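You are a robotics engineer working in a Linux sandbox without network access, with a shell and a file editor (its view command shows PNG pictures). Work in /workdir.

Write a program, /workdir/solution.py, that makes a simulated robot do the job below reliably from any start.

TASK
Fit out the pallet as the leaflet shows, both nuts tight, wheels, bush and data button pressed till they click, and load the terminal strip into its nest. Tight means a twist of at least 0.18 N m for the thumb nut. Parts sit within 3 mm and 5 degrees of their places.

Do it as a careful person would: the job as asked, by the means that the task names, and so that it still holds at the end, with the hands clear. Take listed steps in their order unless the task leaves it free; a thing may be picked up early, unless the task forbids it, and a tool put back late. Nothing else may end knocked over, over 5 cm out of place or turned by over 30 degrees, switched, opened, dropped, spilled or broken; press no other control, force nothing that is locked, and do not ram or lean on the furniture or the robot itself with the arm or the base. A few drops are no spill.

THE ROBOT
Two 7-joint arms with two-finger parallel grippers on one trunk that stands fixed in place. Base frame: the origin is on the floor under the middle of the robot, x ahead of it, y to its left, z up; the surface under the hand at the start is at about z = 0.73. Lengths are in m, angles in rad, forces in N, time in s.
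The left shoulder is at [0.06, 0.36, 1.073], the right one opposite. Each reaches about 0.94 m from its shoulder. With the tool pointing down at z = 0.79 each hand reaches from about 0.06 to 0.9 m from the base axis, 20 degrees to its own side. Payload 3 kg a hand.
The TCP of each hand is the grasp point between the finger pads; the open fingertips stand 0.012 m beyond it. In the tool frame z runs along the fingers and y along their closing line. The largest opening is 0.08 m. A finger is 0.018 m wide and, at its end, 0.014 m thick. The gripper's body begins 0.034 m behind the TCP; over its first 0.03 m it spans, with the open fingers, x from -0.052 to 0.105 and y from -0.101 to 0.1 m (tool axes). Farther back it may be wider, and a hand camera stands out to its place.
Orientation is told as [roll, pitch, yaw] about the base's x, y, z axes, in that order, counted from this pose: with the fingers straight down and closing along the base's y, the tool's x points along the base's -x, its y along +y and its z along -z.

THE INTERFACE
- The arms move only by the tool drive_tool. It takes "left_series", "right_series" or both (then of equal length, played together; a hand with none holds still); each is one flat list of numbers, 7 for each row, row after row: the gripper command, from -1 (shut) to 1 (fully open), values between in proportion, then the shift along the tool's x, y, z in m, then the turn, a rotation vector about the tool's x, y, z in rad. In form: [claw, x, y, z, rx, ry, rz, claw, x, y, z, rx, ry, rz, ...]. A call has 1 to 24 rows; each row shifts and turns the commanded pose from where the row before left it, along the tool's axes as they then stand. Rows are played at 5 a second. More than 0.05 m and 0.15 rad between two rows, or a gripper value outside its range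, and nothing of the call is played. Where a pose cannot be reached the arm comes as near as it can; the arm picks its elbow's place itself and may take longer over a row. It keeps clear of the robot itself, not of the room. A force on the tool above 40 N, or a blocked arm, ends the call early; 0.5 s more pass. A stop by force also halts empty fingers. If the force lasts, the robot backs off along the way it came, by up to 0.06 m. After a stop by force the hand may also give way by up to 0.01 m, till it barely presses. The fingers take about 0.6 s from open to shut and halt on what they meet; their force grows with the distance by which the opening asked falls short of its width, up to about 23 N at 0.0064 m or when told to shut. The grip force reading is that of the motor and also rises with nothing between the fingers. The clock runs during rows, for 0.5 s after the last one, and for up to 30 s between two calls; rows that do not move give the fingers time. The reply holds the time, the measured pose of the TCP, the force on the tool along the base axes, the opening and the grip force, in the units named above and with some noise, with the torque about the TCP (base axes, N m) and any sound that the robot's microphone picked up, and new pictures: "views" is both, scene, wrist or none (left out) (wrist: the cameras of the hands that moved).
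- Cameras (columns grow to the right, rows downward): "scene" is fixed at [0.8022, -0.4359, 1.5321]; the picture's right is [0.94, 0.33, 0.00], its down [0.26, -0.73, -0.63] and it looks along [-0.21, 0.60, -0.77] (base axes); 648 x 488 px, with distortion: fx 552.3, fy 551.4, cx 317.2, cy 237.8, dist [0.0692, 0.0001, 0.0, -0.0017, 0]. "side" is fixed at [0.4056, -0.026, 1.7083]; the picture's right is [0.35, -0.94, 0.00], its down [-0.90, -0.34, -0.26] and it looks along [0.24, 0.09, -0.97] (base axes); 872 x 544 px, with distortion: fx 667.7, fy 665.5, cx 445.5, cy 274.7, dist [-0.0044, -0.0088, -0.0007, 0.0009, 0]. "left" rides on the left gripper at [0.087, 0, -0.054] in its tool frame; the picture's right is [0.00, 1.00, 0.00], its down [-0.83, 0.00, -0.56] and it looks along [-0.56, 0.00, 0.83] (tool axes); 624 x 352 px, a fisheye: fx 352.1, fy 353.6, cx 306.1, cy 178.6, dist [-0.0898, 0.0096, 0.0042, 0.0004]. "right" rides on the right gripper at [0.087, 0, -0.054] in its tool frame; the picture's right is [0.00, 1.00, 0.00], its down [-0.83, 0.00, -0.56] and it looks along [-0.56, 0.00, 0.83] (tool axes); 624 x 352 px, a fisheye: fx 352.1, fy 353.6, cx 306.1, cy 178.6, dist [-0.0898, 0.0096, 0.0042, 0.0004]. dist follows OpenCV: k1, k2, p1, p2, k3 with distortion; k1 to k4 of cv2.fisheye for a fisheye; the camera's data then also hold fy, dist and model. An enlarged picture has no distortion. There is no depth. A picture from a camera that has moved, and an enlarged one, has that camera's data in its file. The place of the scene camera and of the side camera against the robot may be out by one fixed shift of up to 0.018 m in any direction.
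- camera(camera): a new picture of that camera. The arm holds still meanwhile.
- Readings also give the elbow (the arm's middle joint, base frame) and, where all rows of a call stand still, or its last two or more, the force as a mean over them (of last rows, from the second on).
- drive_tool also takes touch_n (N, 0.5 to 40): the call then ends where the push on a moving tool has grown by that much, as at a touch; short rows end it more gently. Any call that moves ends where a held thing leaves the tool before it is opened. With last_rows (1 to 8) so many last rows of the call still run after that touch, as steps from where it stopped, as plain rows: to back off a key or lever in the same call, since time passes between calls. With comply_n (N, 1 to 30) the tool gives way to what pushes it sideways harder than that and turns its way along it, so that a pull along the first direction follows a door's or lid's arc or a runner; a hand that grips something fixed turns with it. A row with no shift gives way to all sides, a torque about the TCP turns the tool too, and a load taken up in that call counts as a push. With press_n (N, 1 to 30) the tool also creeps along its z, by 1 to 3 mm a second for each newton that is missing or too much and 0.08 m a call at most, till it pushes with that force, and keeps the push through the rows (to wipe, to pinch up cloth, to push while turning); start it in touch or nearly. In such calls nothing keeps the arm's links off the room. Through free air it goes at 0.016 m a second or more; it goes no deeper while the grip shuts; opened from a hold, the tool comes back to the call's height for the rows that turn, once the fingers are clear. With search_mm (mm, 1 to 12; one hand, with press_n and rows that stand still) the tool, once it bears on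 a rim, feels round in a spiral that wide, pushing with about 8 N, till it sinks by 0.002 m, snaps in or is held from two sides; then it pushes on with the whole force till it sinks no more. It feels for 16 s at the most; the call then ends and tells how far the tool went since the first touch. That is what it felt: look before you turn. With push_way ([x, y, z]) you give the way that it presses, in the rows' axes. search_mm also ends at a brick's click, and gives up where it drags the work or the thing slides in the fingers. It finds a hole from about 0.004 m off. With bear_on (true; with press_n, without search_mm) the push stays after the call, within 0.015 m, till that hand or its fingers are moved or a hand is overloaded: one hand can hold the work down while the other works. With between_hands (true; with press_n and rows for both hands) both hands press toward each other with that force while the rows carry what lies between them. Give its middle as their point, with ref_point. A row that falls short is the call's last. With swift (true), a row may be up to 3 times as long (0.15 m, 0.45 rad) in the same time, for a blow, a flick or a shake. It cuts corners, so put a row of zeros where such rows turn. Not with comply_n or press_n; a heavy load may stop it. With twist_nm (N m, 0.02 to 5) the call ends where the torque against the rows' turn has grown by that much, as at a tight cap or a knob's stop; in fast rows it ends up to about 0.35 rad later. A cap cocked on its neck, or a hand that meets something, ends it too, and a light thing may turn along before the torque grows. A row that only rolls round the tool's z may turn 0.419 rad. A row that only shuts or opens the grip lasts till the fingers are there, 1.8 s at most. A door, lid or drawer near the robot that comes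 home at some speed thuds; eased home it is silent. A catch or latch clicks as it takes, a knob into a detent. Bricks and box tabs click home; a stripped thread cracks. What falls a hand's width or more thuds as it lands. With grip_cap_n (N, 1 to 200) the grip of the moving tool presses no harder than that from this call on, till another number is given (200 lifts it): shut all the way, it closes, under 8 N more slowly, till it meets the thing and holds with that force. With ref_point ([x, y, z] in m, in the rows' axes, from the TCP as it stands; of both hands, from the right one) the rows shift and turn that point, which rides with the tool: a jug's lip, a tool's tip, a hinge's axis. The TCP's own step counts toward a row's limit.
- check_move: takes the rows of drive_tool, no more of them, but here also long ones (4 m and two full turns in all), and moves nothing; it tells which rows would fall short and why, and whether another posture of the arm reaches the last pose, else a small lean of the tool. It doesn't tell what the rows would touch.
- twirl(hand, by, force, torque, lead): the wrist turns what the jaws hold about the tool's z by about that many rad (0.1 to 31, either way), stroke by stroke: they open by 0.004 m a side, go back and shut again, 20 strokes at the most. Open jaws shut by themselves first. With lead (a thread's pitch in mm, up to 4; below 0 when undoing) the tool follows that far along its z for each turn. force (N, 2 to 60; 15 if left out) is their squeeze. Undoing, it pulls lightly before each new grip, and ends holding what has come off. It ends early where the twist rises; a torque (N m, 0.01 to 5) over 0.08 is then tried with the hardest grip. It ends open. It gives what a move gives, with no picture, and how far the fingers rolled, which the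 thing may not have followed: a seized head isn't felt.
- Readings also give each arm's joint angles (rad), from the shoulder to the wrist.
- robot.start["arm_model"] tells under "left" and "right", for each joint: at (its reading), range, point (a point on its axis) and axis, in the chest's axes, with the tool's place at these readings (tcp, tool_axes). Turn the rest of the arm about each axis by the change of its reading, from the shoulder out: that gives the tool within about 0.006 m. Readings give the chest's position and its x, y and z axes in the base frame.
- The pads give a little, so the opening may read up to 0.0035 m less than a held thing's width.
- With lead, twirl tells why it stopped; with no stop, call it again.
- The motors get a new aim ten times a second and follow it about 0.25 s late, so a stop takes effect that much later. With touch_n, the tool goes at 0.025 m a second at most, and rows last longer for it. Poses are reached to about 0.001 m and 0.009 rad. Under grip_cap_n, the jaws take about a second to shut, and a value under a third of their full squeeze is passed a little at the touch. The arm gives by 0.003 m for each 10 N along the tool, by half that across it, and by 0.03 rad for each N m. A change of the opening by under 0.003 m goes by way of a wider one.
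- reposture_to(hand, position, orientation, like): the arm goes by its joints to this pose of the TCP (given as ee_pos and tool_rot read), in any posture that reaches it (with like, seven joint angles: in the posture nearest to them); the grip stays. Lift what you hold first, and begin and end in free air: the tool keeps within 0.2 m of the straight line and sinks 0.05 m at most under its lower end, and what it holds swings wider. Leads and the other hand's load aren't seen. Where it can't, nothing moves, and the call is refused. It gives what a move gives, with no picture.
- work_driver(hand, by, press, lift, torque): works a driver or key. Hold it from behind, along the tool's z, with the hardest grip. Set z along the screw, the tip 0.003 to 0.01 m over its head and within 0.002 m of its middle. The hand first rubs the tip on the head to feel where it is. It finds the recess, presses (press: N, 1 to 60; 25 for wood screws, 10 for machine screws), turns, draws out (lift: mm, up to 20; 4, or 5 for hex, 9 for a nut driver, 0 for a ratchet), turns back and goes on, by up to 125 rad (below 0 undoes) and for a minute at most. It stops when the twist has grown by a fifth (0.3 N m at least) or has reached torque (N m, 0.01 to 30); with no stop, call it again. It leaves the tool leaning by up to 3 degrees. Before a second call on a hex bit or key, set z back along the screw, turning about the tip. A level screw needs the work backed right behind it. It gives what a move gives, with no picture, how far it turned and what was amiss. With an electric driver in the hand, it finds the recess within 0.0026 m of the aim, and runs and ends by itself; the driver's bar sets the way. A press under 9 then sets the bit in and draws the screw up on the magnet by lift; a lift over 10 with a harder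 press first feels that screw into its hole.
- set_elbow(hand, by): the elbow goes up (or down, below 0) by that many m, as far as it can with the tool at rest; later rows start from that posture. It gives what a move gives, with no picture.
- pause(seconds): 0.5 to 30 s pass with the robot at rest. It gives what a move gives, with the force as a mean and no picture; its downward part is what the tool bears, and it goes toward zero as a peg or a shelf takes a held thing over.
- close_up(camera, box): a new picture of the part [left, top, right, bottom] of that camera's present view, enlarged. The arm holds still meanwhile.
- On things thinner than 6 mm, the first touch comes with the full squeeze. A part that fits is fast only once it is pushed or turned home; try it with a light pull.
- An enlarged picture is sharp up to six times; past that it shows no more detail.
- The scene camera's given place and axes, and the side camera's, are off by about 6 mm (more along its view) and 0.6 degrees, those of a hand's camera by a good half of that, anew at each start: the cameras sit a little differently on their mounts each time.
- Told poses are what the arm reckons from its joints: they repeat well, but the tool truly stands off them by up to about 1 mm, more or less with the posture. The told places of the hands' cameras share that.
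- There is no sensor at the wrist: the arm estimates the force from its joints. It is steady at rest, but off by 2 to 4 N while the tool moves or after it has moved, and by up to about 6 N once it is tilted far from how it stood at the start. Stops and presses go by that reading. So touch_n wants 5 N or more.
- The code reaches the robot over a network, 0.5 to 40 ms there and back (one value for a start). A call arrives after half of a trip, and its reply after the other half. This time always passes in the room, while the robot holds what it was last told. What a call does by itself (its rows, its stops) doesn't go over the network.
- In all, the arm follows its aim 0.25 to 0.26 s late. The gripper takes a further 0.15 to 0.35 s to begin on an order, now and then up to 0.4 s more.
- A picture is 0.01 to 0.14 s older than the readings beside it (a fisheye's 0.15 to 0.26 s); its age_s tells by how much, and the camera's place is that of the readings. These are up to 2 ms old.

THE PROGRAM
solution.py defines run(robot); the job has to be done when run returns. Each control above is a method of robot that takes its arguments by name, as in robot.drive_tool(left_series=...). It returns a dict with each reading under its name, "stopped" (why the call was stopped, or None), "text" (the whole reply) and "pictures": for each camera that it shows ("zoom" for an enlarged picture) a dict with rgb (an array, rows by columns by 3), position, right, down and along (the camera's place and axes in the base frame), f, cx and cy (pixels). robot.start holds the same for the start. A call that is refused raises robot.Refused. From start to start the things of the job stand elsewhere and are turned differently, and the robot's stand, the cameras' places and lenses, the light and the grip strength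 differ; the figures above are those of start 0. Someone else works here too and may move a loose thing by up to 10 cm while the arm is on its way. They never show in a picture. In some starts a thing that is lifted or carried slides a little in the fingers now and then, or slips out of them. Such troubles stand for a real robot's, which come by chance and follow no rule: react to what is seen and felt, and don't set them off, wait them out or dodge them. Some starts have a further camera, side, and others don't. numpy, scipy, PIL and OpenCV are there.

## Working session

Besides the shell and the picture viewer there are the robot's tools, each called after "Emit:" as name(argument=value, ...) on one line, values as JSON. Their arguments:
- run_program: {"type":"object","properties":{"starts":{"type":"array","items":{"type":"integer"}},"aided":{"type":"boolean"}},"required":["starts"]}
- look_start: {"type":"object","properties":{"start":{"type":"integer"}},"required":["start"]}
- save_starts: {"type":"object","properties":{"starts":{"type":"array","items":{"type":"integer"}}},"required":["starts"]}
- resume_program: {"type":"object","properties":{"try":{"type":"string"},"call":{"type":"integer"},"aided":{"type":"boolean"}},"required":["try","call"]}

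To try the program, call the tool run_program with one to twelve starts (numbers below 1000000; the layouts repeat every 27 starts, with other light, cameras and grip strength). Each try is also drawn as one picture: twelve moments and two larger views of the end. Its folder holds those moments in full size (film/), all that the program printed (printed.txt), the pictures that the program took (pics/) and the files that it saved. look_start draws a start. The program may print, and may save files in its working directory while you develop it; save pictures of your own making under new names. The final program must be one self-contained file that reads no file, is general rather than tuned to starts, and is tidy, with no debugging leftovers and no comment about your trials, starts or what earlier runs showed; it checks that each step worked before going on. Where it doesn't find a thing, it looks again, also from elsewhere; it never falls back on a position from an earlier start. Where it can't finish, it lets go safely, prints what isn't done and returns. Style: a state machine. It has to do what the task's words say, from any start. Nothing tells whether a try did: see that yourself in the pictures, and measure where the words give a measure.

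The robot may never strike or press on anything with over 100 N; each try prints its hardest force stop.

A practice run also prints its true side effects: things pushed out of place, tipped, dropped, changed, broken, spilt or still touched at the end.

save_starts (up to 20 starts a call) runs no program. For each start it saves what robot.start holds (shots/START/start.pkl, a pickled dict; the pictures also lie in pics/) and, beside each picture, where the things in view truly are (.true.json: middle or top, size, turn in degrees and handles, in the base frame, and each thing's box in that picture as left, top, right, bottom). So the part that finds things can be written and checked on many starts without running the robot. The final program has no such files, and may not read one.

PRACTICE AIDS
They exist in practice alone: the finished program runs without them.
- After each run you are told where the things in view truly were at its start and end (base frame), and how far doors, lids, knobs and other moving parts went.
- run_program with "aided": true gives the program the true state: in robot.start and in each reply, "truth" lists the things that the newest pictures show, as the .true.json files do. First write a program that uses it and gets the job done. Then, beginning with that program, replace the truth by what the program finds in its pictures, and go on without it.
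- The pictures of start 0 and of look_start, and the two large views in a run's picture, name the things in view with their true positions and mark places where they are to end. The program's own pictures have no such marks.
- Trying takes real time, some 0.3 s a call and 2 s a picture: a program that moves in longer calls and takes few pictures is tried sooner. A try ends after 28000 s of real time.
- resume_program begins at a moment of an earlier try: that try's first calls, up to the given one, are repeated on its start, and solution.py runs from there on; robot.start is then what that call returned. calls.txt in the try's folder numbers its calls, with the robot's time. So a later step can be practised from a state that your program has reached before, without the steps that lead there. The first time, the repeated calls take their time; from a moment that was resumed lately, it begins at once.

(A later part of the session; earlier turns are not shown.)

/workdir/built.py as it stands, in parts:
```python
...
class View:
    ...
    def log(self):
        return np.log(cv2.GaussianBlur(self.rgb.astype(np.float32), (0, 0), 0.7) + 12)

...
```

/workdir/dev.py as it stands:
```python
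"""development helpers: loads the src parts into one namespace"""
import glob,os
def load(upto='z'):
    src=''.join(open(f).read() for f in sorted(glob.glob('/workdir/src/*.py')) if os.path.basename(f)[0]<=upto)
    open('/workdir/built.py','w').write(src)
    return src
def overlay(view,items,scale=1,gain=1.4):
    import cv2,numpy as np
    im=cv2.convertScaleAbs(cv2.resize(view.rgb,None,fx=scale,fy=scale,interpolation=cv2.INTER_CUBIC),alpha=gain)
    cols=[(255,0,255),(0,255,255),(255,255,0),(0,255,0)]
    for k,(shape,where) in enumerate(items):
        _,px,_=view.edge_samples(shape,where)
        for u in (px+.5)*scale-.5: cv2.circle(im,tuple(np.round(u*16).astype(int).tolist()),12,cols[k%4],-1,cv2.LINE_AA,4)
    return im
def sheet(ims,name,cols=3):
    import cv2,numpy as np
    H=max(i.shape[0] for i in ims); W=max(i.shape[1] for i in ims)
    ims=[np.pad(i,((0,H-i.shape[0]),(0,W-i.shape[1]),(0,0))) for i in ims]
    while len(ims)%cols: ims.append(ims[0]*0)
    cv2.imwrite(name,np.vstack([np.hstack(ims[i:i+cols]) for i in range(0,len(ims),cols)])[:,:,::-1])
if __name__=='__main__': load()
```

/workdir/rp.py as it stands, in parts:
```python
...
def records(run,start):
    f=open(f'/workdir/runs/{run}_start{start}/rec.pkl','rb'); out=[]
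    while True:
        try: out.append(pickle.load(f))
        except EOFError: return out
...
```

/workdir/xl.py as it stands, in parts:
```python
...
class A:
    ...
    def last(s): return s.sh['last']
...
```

```bash
cd /workdir && grep -n "heard\|^  wheel .* -> \|DROPPED\|PRESS" runs/035_start321/log.txt | cut -c1-170; ls runs/035_start321; sed -n 345,356p runs/035_start321/calls.txt | cut -c1-250
```

```text
144:  wheel [634.9 509.4 735.5] tilt 0.0 yaw 0.0 left -> (54, 69) cost 0.2 w 26.0 play 5 lean 0/0
150:  MISHAP DROPPED wheel 11/11 at [795.2 178.5 790.4] tilt 0.2 yaw -75.0
199:  wheel [804.  165.6 770.1] tilt 90.0 yaw 38.7 left -> spot [616.5 -59.8 751.2] tilt 28.0 yaw 150.0 cost 21.5 w 26.0 play 2 lean 30/32
219:  wheel [585.3 314.2 745.9] tilt 0.0 yaw 0.0 left -> (54, 69) cost 1.9 w 26.0 play 5 lean 0/0
230:    [335] l {'press_n': 9, 'search_mm': 3} [794.7 179.1 774.7] F[-1.3 -0.1  3.1] Tz 0.09 op 25.2 the left tool went since the first touch: [-0.001, 0.0, -0.0104] | he
235:  wheel [614.5 -63.3 745.8] tilt 0.0 yaw 0.0 left -> (54, -69) cost 1.7 w 26.0 play 5 lean 10/10
279:[380 p94] 584s cpu 75 PRESS
308:[408 p105] 626s cpu 86 PRESS
312:  wheel [562.8 226.5 742.3] tilt 31.2 yaw -90.9 right -> (-54, -69) cost 4.5 w 26.0 play 5 lean 31/0
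329:    [440] r {'touch_n': 6} [685.8  39.7 777.7] F[ 0.9 -2.1 -0.1] Tz 0.11 op 24.5 heard: snap | stopped in row 7 (right hand): the force on the tool changed by as much
334:  wheel [563.  400.7 743.1] tilt 33.8 yaw -89.6 left -> (-54, 69) cost 7.5 w 26.0 play 5 lean 4/30
344:    [458] l {'touch_n': 6} [688.8 176.8 780. ] F[-2.   1.6  3.3] Tz 0.23 op 24.3 heard: snap | stopped in row 7 (left hand): the force on the tool changed by as much 
373:    [494] l {'touch_n': 6} [789.8 110.2 772.9] F[ 1.2 -0.1  2. ] Tz 0.18 op 22.8 heard: snap | stopped in row 6 (left hand): the force on the tool changed by as much 
384:  MISHAP DROPPED bush 4/5 at [692.4  83.4 801.9] tilt 0.2 yaw -105.0
414:    [541] l {} [652.4  50.4 837.7] F[1.  0.1 2.2] Tz 0.05 op 0.0 heard: thud
416:    [542] l {} [695.6 127.  902.3] F[-1.  -0.8  2.3] Tz 0.15 op 80.1 heard: thud
calls.txt
film
film.png
log.txt
mov.pkl
pics
printed.txt
rec.pkl
solution.py
345 540.9 s drive_tool
346 543.5 s drive_tool
347 543.5 s close_up
348 543.9 s close_up
349 545.1 s drive_tool
350 546.4 s drive_tool
351 549.4 s drive_tool
352 550.3 s drive_tool
353 551.4 s drive_tool
354 553.3 s drive_tool
355 554.3 s drive_tool
356 555.2 s drive_tool
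```

```bash
cd /workdir && cat > t30.py <<'E'
from rp import *
for run,s in (('035',321),('035',322)):
    R=records(run,s); last={}
    for name,snap,args,res in R:
        for t in snap['truth']:
            if 'wheel' in t['name']:
                key=str({k:(np.round(v,2).tolist() if isinstance(v,(list,float)) else v) for k,v in t.items() if k not in('box','boxes')})
                if last.get(t['name'])!=key: print(s,snap['call'],key[:230]); last[t['name']]=key
E
OMP_NUM_THREADS=1 python t30.py | head -60; grep -c "DROPPED wheel" runs/03[45]_start*/log.txt | grep -v ":0"
```

```text
321 38 {'name': 'corner wheel', 'centre': [0.56, 0.4, 0.74], 'size': [0.03, 0.03, 0.01], 'yaw': 23.0, 'tilt': 36, 'foot_top_z': [0.73, 0.76]}
321 38 {'name': 'corner wheel', 'centre': [0.64, 0.51, 0.74], 'size': [0.03, 0.03, 0.01], 'yaw': -131.0, 'tilt': 0, 'foot_top_z': [0.73, 0.74]}
321 38 {'name': 'corner wheel', 'centre': [0.56, 0.23, 0.74], 'size': [0.03, 0.03, 0.01], 'yaw': 46.0, 'tilt': 33, 'foot_top_z': [0.73, 0.76]}
321 38 {'name': 'corner wheel', 'centre': [0.58, 0.32, 0.75], 'size': [0.03, 0.03, 0.01], 'yaw': -18.0, 'tilt': 0, 'foot_top_z': [0.74, 0.75]}
321 39 {'name': 'corner wheel', 'centre': [0.56, 0.4, 0.74], 'size': [0.03, 0.03, 0.01], 'yaw': 23.0, 'tilt': 36, 'foot_top_z': [0.73, 0.76]}
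321 39 {'name': 'corner wheel', 'centre': [0.64, 0.51, 0.74], 'size': [0.03, 0.03, 0.01], 'yaw': -131.0, 'tilt': 0, 'foot_top_z': [0.73, 0.74]}
321 39 {'name': 'corner wheel', 'centre': [0.56, 0.23, 0.74], 'size': [0.03, 0.03, 0.01], 'yaw': 46.0, 'tilt': 33, 'foot_top_z': [0.73, 0.76]}
321 39 {'name': 'corner wheel', 'centre': [0.58, 0.32, 0.75], 'size': [0.03, 0.03, 0.01], 'yaw': -18.0, 'tilt': 0, 'foot_top_z': [0.74, 0.75]}
321 40 {'name': 'corner wheel', 'centre': [0.56, 0.4, 0.74], 'size': [0.03, 0.03, 0.01], 'yaw': 23.0, 'tilt': 36, 'foot_top_z': [0.73, 0.76]}
321 40 {'name': 'corner wheel', 'centre': [0.64, 0.51, 0.74], 'size': [0.03, 0.03, 0.01], 'yaw': -131.0, 'tilt': 0, 'foot_top_z': [0.73, 0.74]}
321 40 {'name': 'corner wheel', 'centre': [0.56, 0.23, 0.74], 'size': [0.03, 0.03, 0.01], 'yaw': 46.0, 'tilt': 33, 'foot_top_z': [0.73, 0.76]}
321 40 {'name': 'corner wheel', 'centre': [0.58, 0.32, 0.75], 'size': [0.03, 0.03, 0.01], 'yaw': -18.0, 'tilt': 0, 'foot_top_z': [0.74, 0.75]}
321 41 {'name': 'corner wheel', 'centre': [0.56, 0.4, 0.74], 'size': [0.03, 0.03, 0.01], 'yaw': 23.0, 'tilt': 36, 'foot_top_z': [0.73, 0.76]}
321 41 {'name': 'corner wheel', 'centre': [0.64, 0.51, 0.74], 'size': [0.03, 0.03, 0.01], 'yaw': -131.0, 'tilt': 0, 'foot_top_z': [0.73, 0.74]}
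321 41 {'name': 'corner wheel', 'centre': [0.56, 0.23, 0.74], 'size': [0.03, 0.03, 0.01], 'yaw': 46.0, 'tilt': 33, 'foot_top_z': [0.73, 0.76]}
321 41 {'name': 'corner wheel', 'centre': [0.58, 0.32, 0.75], 'size': [0.03, 0.03, 0.01], 'yaw': -18.0, 'tilt': 0, 'foot_top_z': [0.74, 0.75]}
321 42 {'name': 'corner wheel', 'centre': [0.56, 0.4, 0.74], 'size': [0.03, 0.03, 0.01], 'yaw': 23.0, 'tilt': 36, 'foot_top_z': [0.73, 0.76]}
321 42 {'name': 'corner wheel', 'centre': [0.64, 0.51, 0.74], 'size': [0.03, 0.03, 0.01], 'yaw': -131.0, 'tilt': 0, 'foot_top_z': [0.73, 0.74]}
321 42 {'name': 'corner wheel', 'centre': [0.56, 0.23, 0.74], 'size': [0.03, 0.03, 0.01], 'yaw': 46.0, 'tilt': 33, 'foot_top_z': [0.73, 0.76]}
321 42 {'name': 'corner wheel', 'centre': [0.58, 0.32, 0.75], 'size': [0.03, 0.03, 0.01], 'yaw': -18.0, 'tilt': 0, 'foot_top_z': [0.74, 0.75]}
321 43 {'name': 'corner wheel', 'centre': [0.56, 0.4, 0.74], 'size': [0.03, 0.03, 0.01], 'yaw': 23.0, 'tilt': 36, 'foot_top_z': [0.73, 0.76]}
321 43 {'name': 'corner wheel', 'centre': [0.64, 0.51, 0.74], 'size': [0.03, 0.03, 0.01], 'yaw': -131.0, 'tilt': 0, 'foot_top_z': [0.73, 0.74]}
321 43 {'name': 'corner wheel', 'centre': [0.56, 0.23, 0.74], 'size': [0.03, 0.03, 0.01], 'yaw': 46.0, 'tilt': 33, 'foot_top_z': [0.73, 0.76]}
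321 43 {'name': 'corner wheel', 'centre': [0.58, 0.32, 0.75], 'size': [0.03, 0.03, 0.01], 'yaw': -18.0, 'tilt': 0, 'foot_top_z': [0.74, 0.75]}
321 47 {'name': 'corner wheel', 'centre': [0.56, 0.4, 0.74], 'size': [0.03, 0.03, 0.01], 'yaw': 23.0, 'tilt': 36, 'foot_top_z': [0.73, 0.76]}
321 47 {'name': 'corner wheel', 'centre': [0.64, 0.51, 0.74], 'size': [0.03, 0.03, 0.01], 'yaw': -131.0, 'tilt': 0, 'foot_top_z': [0.73, 0.74]}
321 47 {'name': 'corner wheel', 'centre': [0.56, 0.23, 0.74], 'size': [0.03, 0.03, 0.01], 'yaw': 46.0, 'tilt': 33, 'foot_top_z': [0.73, 0.76]}
321 47 {'name': 'corner wheel', 'centre': [0.58, 0.32, 0.75], 'size': [0.03, 0.03, 0.01], 'yaw': -18.0, 'tilt': 0, 'foot_top_z': [0.74, 0.75]}
321 48 {'name': 'corner wheel', 'centre': [0.56, 0.4, 0.74], 'size': [0.03, 0.03, 0.01], 'yaw': 23.0, 'tilt': 36, 'foot_top_z': [0.73, 0.76]}
321 48 {'name': 'corner wheel', 'centre': [0.64, 0.51, 0.74], 'size': [0.03, 0.03, 0.01], 'yaw': -131.0, 'tilt': 0, 'foot_top_z': [0.73, 0.74]}
321 48 {'name': 'corner wheel', 'centre': [0.56, 0.23, 0.74], 'size': [0.03, 0.03, 0.01], 'yaw': 46.0, 'tilt': 33, 'foot_top_z': [0.73, 0.76]}
321 48 {'name': 'corner wheel', 'centre': [0.58, 0.32, 0.75], 'size': [0.03, 0.03, 0.01], 'yaw': -18.0, 'tilt': 0, 'foot_top_z': [0.74, 0.75]}
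321 49 {'name': 'corner wheel', 'centre': [0.56, 0.4, 0.74], 'size': [0.03, 0.03, 0.01], 'yaw': 23.0, 'tilt': 36, 'foot_top_z': [0.73, 0.76]}
321 49 {'name': 'corner wheel', 'centre': [0.64, 0.51, 0.74], 'size': [0.03, 0.03, 0.01], 'yaw': -131.0, 'tilt': 0, 'foot_top_z': [0.73, 0.74]}
321 49 {'name': 'corner wheel', 'centre': [0.56, 0.23, 0.74], 'size': [0.03, 0.03, 0.01], 'yaw': 46.0, 'tilt': 33, 'foot_top_z': [0.73, 0.76]}
321 49 {'name': 'corner wheel', 'centre': [0.58, 0.32, 0.75], 'size': [0.03, 0.03, 0.01], 'yaw': -18.0, 'tilt': 0, 'foot_top_z': [0.74, 0.75]}
321 50 {'name': 'corner wheel', 'centre': [0.56, 0.4, 0.74], 'size': [0.03, 0.03, 0.01], 'yaw': 23.0, 'tilt': 36, 'foot_top_z': [0.73, 0.76]}
321 50 {'name': 'corner wheel', 'centre': [0.64, 0.51, 0.74], 'size': [0.03, 0.03, 0.01], 'yaw': -131.0, 'tilt': 0, 'foot_top_z': [0.73, 0.74]}
321 50 {'name': 'corner wheel', 'centre': [0.56, 0.23, 0.74], 'size': [0.03, 0.03, 0.01], 'yaw': 46.0, 'tilt': 33, 'foot_top_z': [0.73, 0.76]}
321 50 {'name': 'corner wheel', 'centre': [0.58, 0.32, 0.75], 'size': [0.03, 0.03, 0.01], 'yaw': -18.0, 'tilt': 0, 'foot_top_z': [0.74, 0.75]}
321 56 {'name': 'corner wheel', 'centre': [0.56, 0.4, 0.74], 'size': [0.03, 0.03, 0.01], 'yaw': 23.0, 'tilt': 36, 'foot_top_z': [0.73, 0.76]}
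321 56 {'name': 'corner wheel', 'centre': [0.64, 0.51, 0.74], 'size': [0.03, 0.03, 0.01], 'yaw': -131.0, 'tilt': 0, 'foot_top_z': [0.73, 0.74]}
321 56 {'name': 'corner wheel', 'centre': [0.56, 0.23, 0.74], 'size': [0.03, 0.03, 0.01], 'yaw': 46.0, 'tilt': 33, 'foot_top_z': [0.73, 0.76]}
321 56 {'name': 'corner wheel', 'centre': [0.58, 0.32, 0.75], 'size': [0.03, 0.03, 0.01], 'yaw': -18.0, 'tilt': 0, 'foot_top_z': [0.74, 0.75]}
321 60 {'name': 'corner wheel', 'centre': [0.56, 0.4, 0.74], 'size': [0.03, 0.03, 0.01], 'yaw': 23.0, 'tilt': 36, 'foot_top_z': [0.73, 0.76]}
321 60 {'name': 'corner wheel', 'centre': [0.64, 0.51, 0.74], 'size': [0.03, 0.03, 0.01], 'yaw': -131.0, 'tilt': 0, 'foot_top_z': [0.73, 0.74]}
321 60 {'name': 'corner wheel', 'centre': [0.56, 0.23, 0.74], 'size': [0.03, 0.03, 0.01], 'yaw': 46.0, 'tilt': 33, 'foot_top_z': [0.73, 0.76]}
321 60 {'name': 'corner wheel', 'centre': [0.58, 0.32, 0.75], 'size': [0.03, 0.03, 0.01], 'yaw': -18.0, 'tilt': 0, 'foot_top_z': [0.74, 0.75]}
321 66 {'name': 'corner wheel', 'centre': [0.56, 0.4, 0.74], 'size': [0.03, 0.03, 0.01], 'yaw': 23.0, 'tilt': 36, 'foot_top_z': [0.73, 0.76]}
321 66 {'name': 'corner wheel', 'centre': [0.64, 0.51, 0.74], 'size': [0.03, 0.03, 0.01], 'yaw': -131.0, 'tilt': 0, 'foot_top_z': [0.73, 0.74]}
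321 66 {'name': 'corner wheel', 'centre': [0.56, 0.23, 0.74], 'size': [0.03, 0.03, 0.01], 'yaw': 46.0, 'tilt': 33, 'foot_top_z': [0.73, 0.76]}
321 66 {'name': 'corner wheel', 'centre': [0.58, 0.32, 0.75], 'size': [0.03, 0.03, 0.01], 'yaw': -18.0, 'tilt': 0, 'foot_top_z': [0.74, 0.75]}
321 67 {'name': 'corner wheel', 'centre': [0.56, 0.4, 0.74], 'size': [0.03, 0.03, 0.01], 'yaw': 23.0, 'tilt': 36, 'foot_top_z': [0.73, 0.76]}
321 67 {'name': 'corner wheel', 'centre': [0.64, 0.51, 0.74], 'size': [0.03, 0.03, 0.01], 'yaw': -131.0, 'tilt': 0, 'foot_top_z': [0.73, 0.74]}
321 67 {'name': 'corner wheel', 'centre': [0.56, 0.23, 0.74], 'size': [0.03, 0.03, 0.01], 'yaw': 46.0, 'tilt': 33, 'foot_top_z': [0.73, 0.76]}
321 67 {'name': 'corner wheel', 'centre': [0.58, 0.32, 0.75], 'size': [0.03, 0.03, 0.01], 'yaw': -18.0, 'tilt': 0, 'foot_top_z': [0.74, 0.75]}
321 72 {'name': 'corner wheel', 'centre': [0.56, 0.4, 0.74], 'size': [0.03, 0.03, 0.01], 'yaw': 23.0, 'tilt': 36, 'foot_top_z': [0.73, 0.76]}
321 72 {'name': 'corner wheel', 'centre': [0.64, 0.51, 0.74], 'size': [0.03, 0.03, 0.01], 'yaw': -131.0, 'tilt': 0, 'foot_top_z': [0.73, 0.74]}
321 72 {'name': 'corner wheel', 'centre': [0.56, 0.23, 0.74], 'size': [0.03, 0.03, 0.01], 'yaw': 46.0, 'tilt': 33, 'foot_top_z': [0.73, 0.76]}
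321 72 {'name': 'corner wheel', 'centre': [0.58, 0.32, 0.75], 'size': [0.03, 0.03, 0.01], 'yaw': -18.0, 'tilt': 0, 'foot_top_z': [0.74, 0.75]}
runs/034_start301/log.txt:1
runs/034_start302/log.txt:1
runs/034_start303/log.txt:1
runs/034_start304/log.txt:1
runs/034_start307/log.txt:1
runs/034_start314/log.txt:1
runs/035_start320/log.txt:1
runs/035_start321/log.txt:1
runs/035_start322/log.txt:1
runs/035_start323/log.txt:1
runs/035_start324/log.txt:1
runs/035_start325/log.txt:1
runs/035_start326/log.txt:1
runs/035_start328/log.txt:1
runs/035_start329/log.txt:1
runs/035_start331/log.txt:1Traceback (most recent call last):
  File "/workdir/t30.py", line 8, in <module>
    if last.get(t['name'])!=key: print(s,snap['call'],key[:230]); last[t['name']]=key
                                 ~~~~~^^^^^^^^^^^^^^^^^^^^^^^^^^
BrokenPipeError: [Errno 32] Broken pipe
```

```bash
cd /workdir && cat > t30.py <<'E'
from rp import *
import os
for d in sorted(glob.glob('runs/03[45]_start*')):
    T=open(d+'/log.txt').read()
    if 'DROPPED wheel' not in T: continue
    run,s=d[5:8],int(d.split('start')[1]); seen={}
    for name,snap,args,res in records(run,s):
        for t in snap['truth']:
            if 'wheel' in t['name'] and abs(t['centre'][2]-.766)<.002 and t['tilt']%180<5: seen[(round(t['centre'][0],2),round(t['centre'][1],2))]=t['tilt']
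    print(d[5:],'presses',T.count(' PRESS\n'),'snaps',T.count('heard: snap'),list(seen.values()))
E
OMP_NUM_THREADS=1 python t30.py
```

```text
034_start301 presses 0 snaps 6 [0, 0, 0, 0]
034_start302 presses 1 snaps 6 [0, 0, 0, 0]
034_start303 presses 1 snaps 6 [0, 0, 0, 0]
034_start304 presses 1 snaps 5 [0, 0, 0, 0]
034_start307 presses 1 snaps 6 [0, 0, 0, 0]
034_start314 presses 1 snaps 6 [0, 0, 0, 0]
035_start320 presses 0 snaps 5 [0, 0, 0, 0, 0, 0, 0, 0]
035_start321 presses 2 snaps 4 [0, 180, 0, 0]
035_start322 presses 2 snaps 5 [0, 0, 0, 180]
035_start323 presses 0 snaps 6 [0, 0, 0, 0]
035_start324 presses 0 snaps 6 [0, 0, 0, 0, 0]
035_start325 presses 0 snaps 6 [0, 0, 0, 0]
035_start326 presses 0 snaps 3 [0, 0, 0]
035_start328 presses 0 snaps 0 []
035_start329 presses 0 snaps 6 [0, 0, 0, 0]
035_start331 presses 1 snaps 6 [0, 0, 0, 0]
```

```bash
cd /workdir && grep -n -A3 "^  wheel .* -> (" runs/035_start321/log.txt | grep "look_again\|-> (" | cut -c1-110; grep -n -A3 "^  wheel .* -> (" runs/035_start322/log.txt | grep "look_again\|-> (" | cut -c1-110; cat pp.py
```

```text
144:  wheel [634.9 509.4 735.5] tilt 0.0 yaw 0.0 left -> (54, 69) cost 0.2 w 26.0 play 5 lean 0/0
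146-  p53 look_again: 0.99 [-0.3  0.4  0.5] [0. 0. 0.]
219:  wheel [585.3 314.2 745.9] tilt 0.0 yaw 0.0 left -> (54, 69) cost 1.9 w 26.0 play 5 lean 0/0
221-  p77 look_again: 1.00 [-0.6  0.7 -0.1] [0. 0. 0.]
235:  wheel [614.5 -63.3 745.8] tilt 0.0 yaw 0.0 left -> (54, -69) cost 1.7 w 26.0 play 5 lean 10/10
237-  p81 look_again: 0.99 [ 0.2 -0.4  0.2] [0. 0. 0.]
312:  wheel [562.8 226.5 742.3] tilt 31.2 yaw -90.9 right -> (-54, -69) cost 4.5 w 26.0 play 5 lean 31/0
314-  p106 look_again: 1.00 [-1.4 -1.6 -0.4] [ 0.2 -1.4  0.1]
334:  wheel [563.  400.7 743.1] tilt 33.8 yaw -89.6 left -> (-54, 69) cost 7.5 w 26.0 play 5 lean 4/30
336-  p110 look_again: 0.92 [-0.8  0.1 -0.6] [-0.1 -1.  -0.1]
200:  wheel [641.8 271.4 746. ] tilt 0.0 yaw 0.0 left -> (-54, -69) cost 0.7 w 26.0 play 5 lean 0/0
202-  p76 look_again: 0.99 [ 0.6  0.1 -0. ] [0. 0. 0.]
216:  wheel [592.7 140.  735.6] tilt 0.0 yaw 0.0 left -> (-54, 69) cost 0.5 w 26.0 play 5 lean 0/0
218-  p80 look_again: 0.99 [0.5 0.9 0.3] [-0.  0.  0.]
231:  wheel [643.2  51.3 745.9] tilt 0.0 yaw 0.0 left -> (54, 69) cost 1.4 w 26.0 play 5 lean 0/0
233-  p84 look_again: 0.99 [ 0.7  1.  -0. ] [0. 0. 0.]
247:  wheel [732.8 283.2 745.7] tilt 0.0 yaw 0.0 left -> (54, -69) cost 3.0 w 26.0 play 5 lean 20/20
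249-  p88 look_again: 0.99 [0.7 0.5 0.2] [0. 0. 0.]
434:  wheel [870.9 127.5 745.7] tilt 0.0 yaw 0.0 left -> (54, -69) cost 7.6 w 26.0 play 5 lean 20/20
436-  p179 look_again: 0.99 [1.2 0.1 0.5] [-0.  0.  0.]
"""pp.py RUN START p1 p2 ... : sheet of the program's pictures by log number"""
import sys,glob,cv2,numpy as np,dev
fs=[f for f in sorted(glob.glob(f'/workdir/runs/{sys.argv[1]}_start{sys.argv[2]}/pics/*.png'),key=lambda f:int(f.split('/')[-1].split('_')[0])) if '/000_' not in f]
ims=[]
for p in sys.argv[3:]:
    im=cv2.imread(fs[int(p)-1])[:,:,::-1]; s=400/im.shape[0]
    im=cv2.convertScaleAbs(cv2.resize(im,None,fx=s,fy=s,interpolation=cv2.INTER_AREA),alpha=1.3)[:, :520].copy()
    cv2.putText(im,p,(5,20),0,0.7,(255,255,0),2); ims.append(im)
dev.sheet(ims,'/workdir/v/m.png',min(4,len(ims)))
```

```bash
cd /workdir && python pp.py 035 321 53 77 81 82 && cp v/m.png v/m1.png && python pp.py 035 322 80 88 179 180 && python -c "
import cv2,numpy as np
a=cv2.imread('v/m1.png');b=cv2.imread('v/m.png');w=min(a.shape[1],b.shape[1]);cv2.imwrite('v/m2.png',np.vstack([a[:,:w],b[:,:w]]))"
```

```text
(no output)
```

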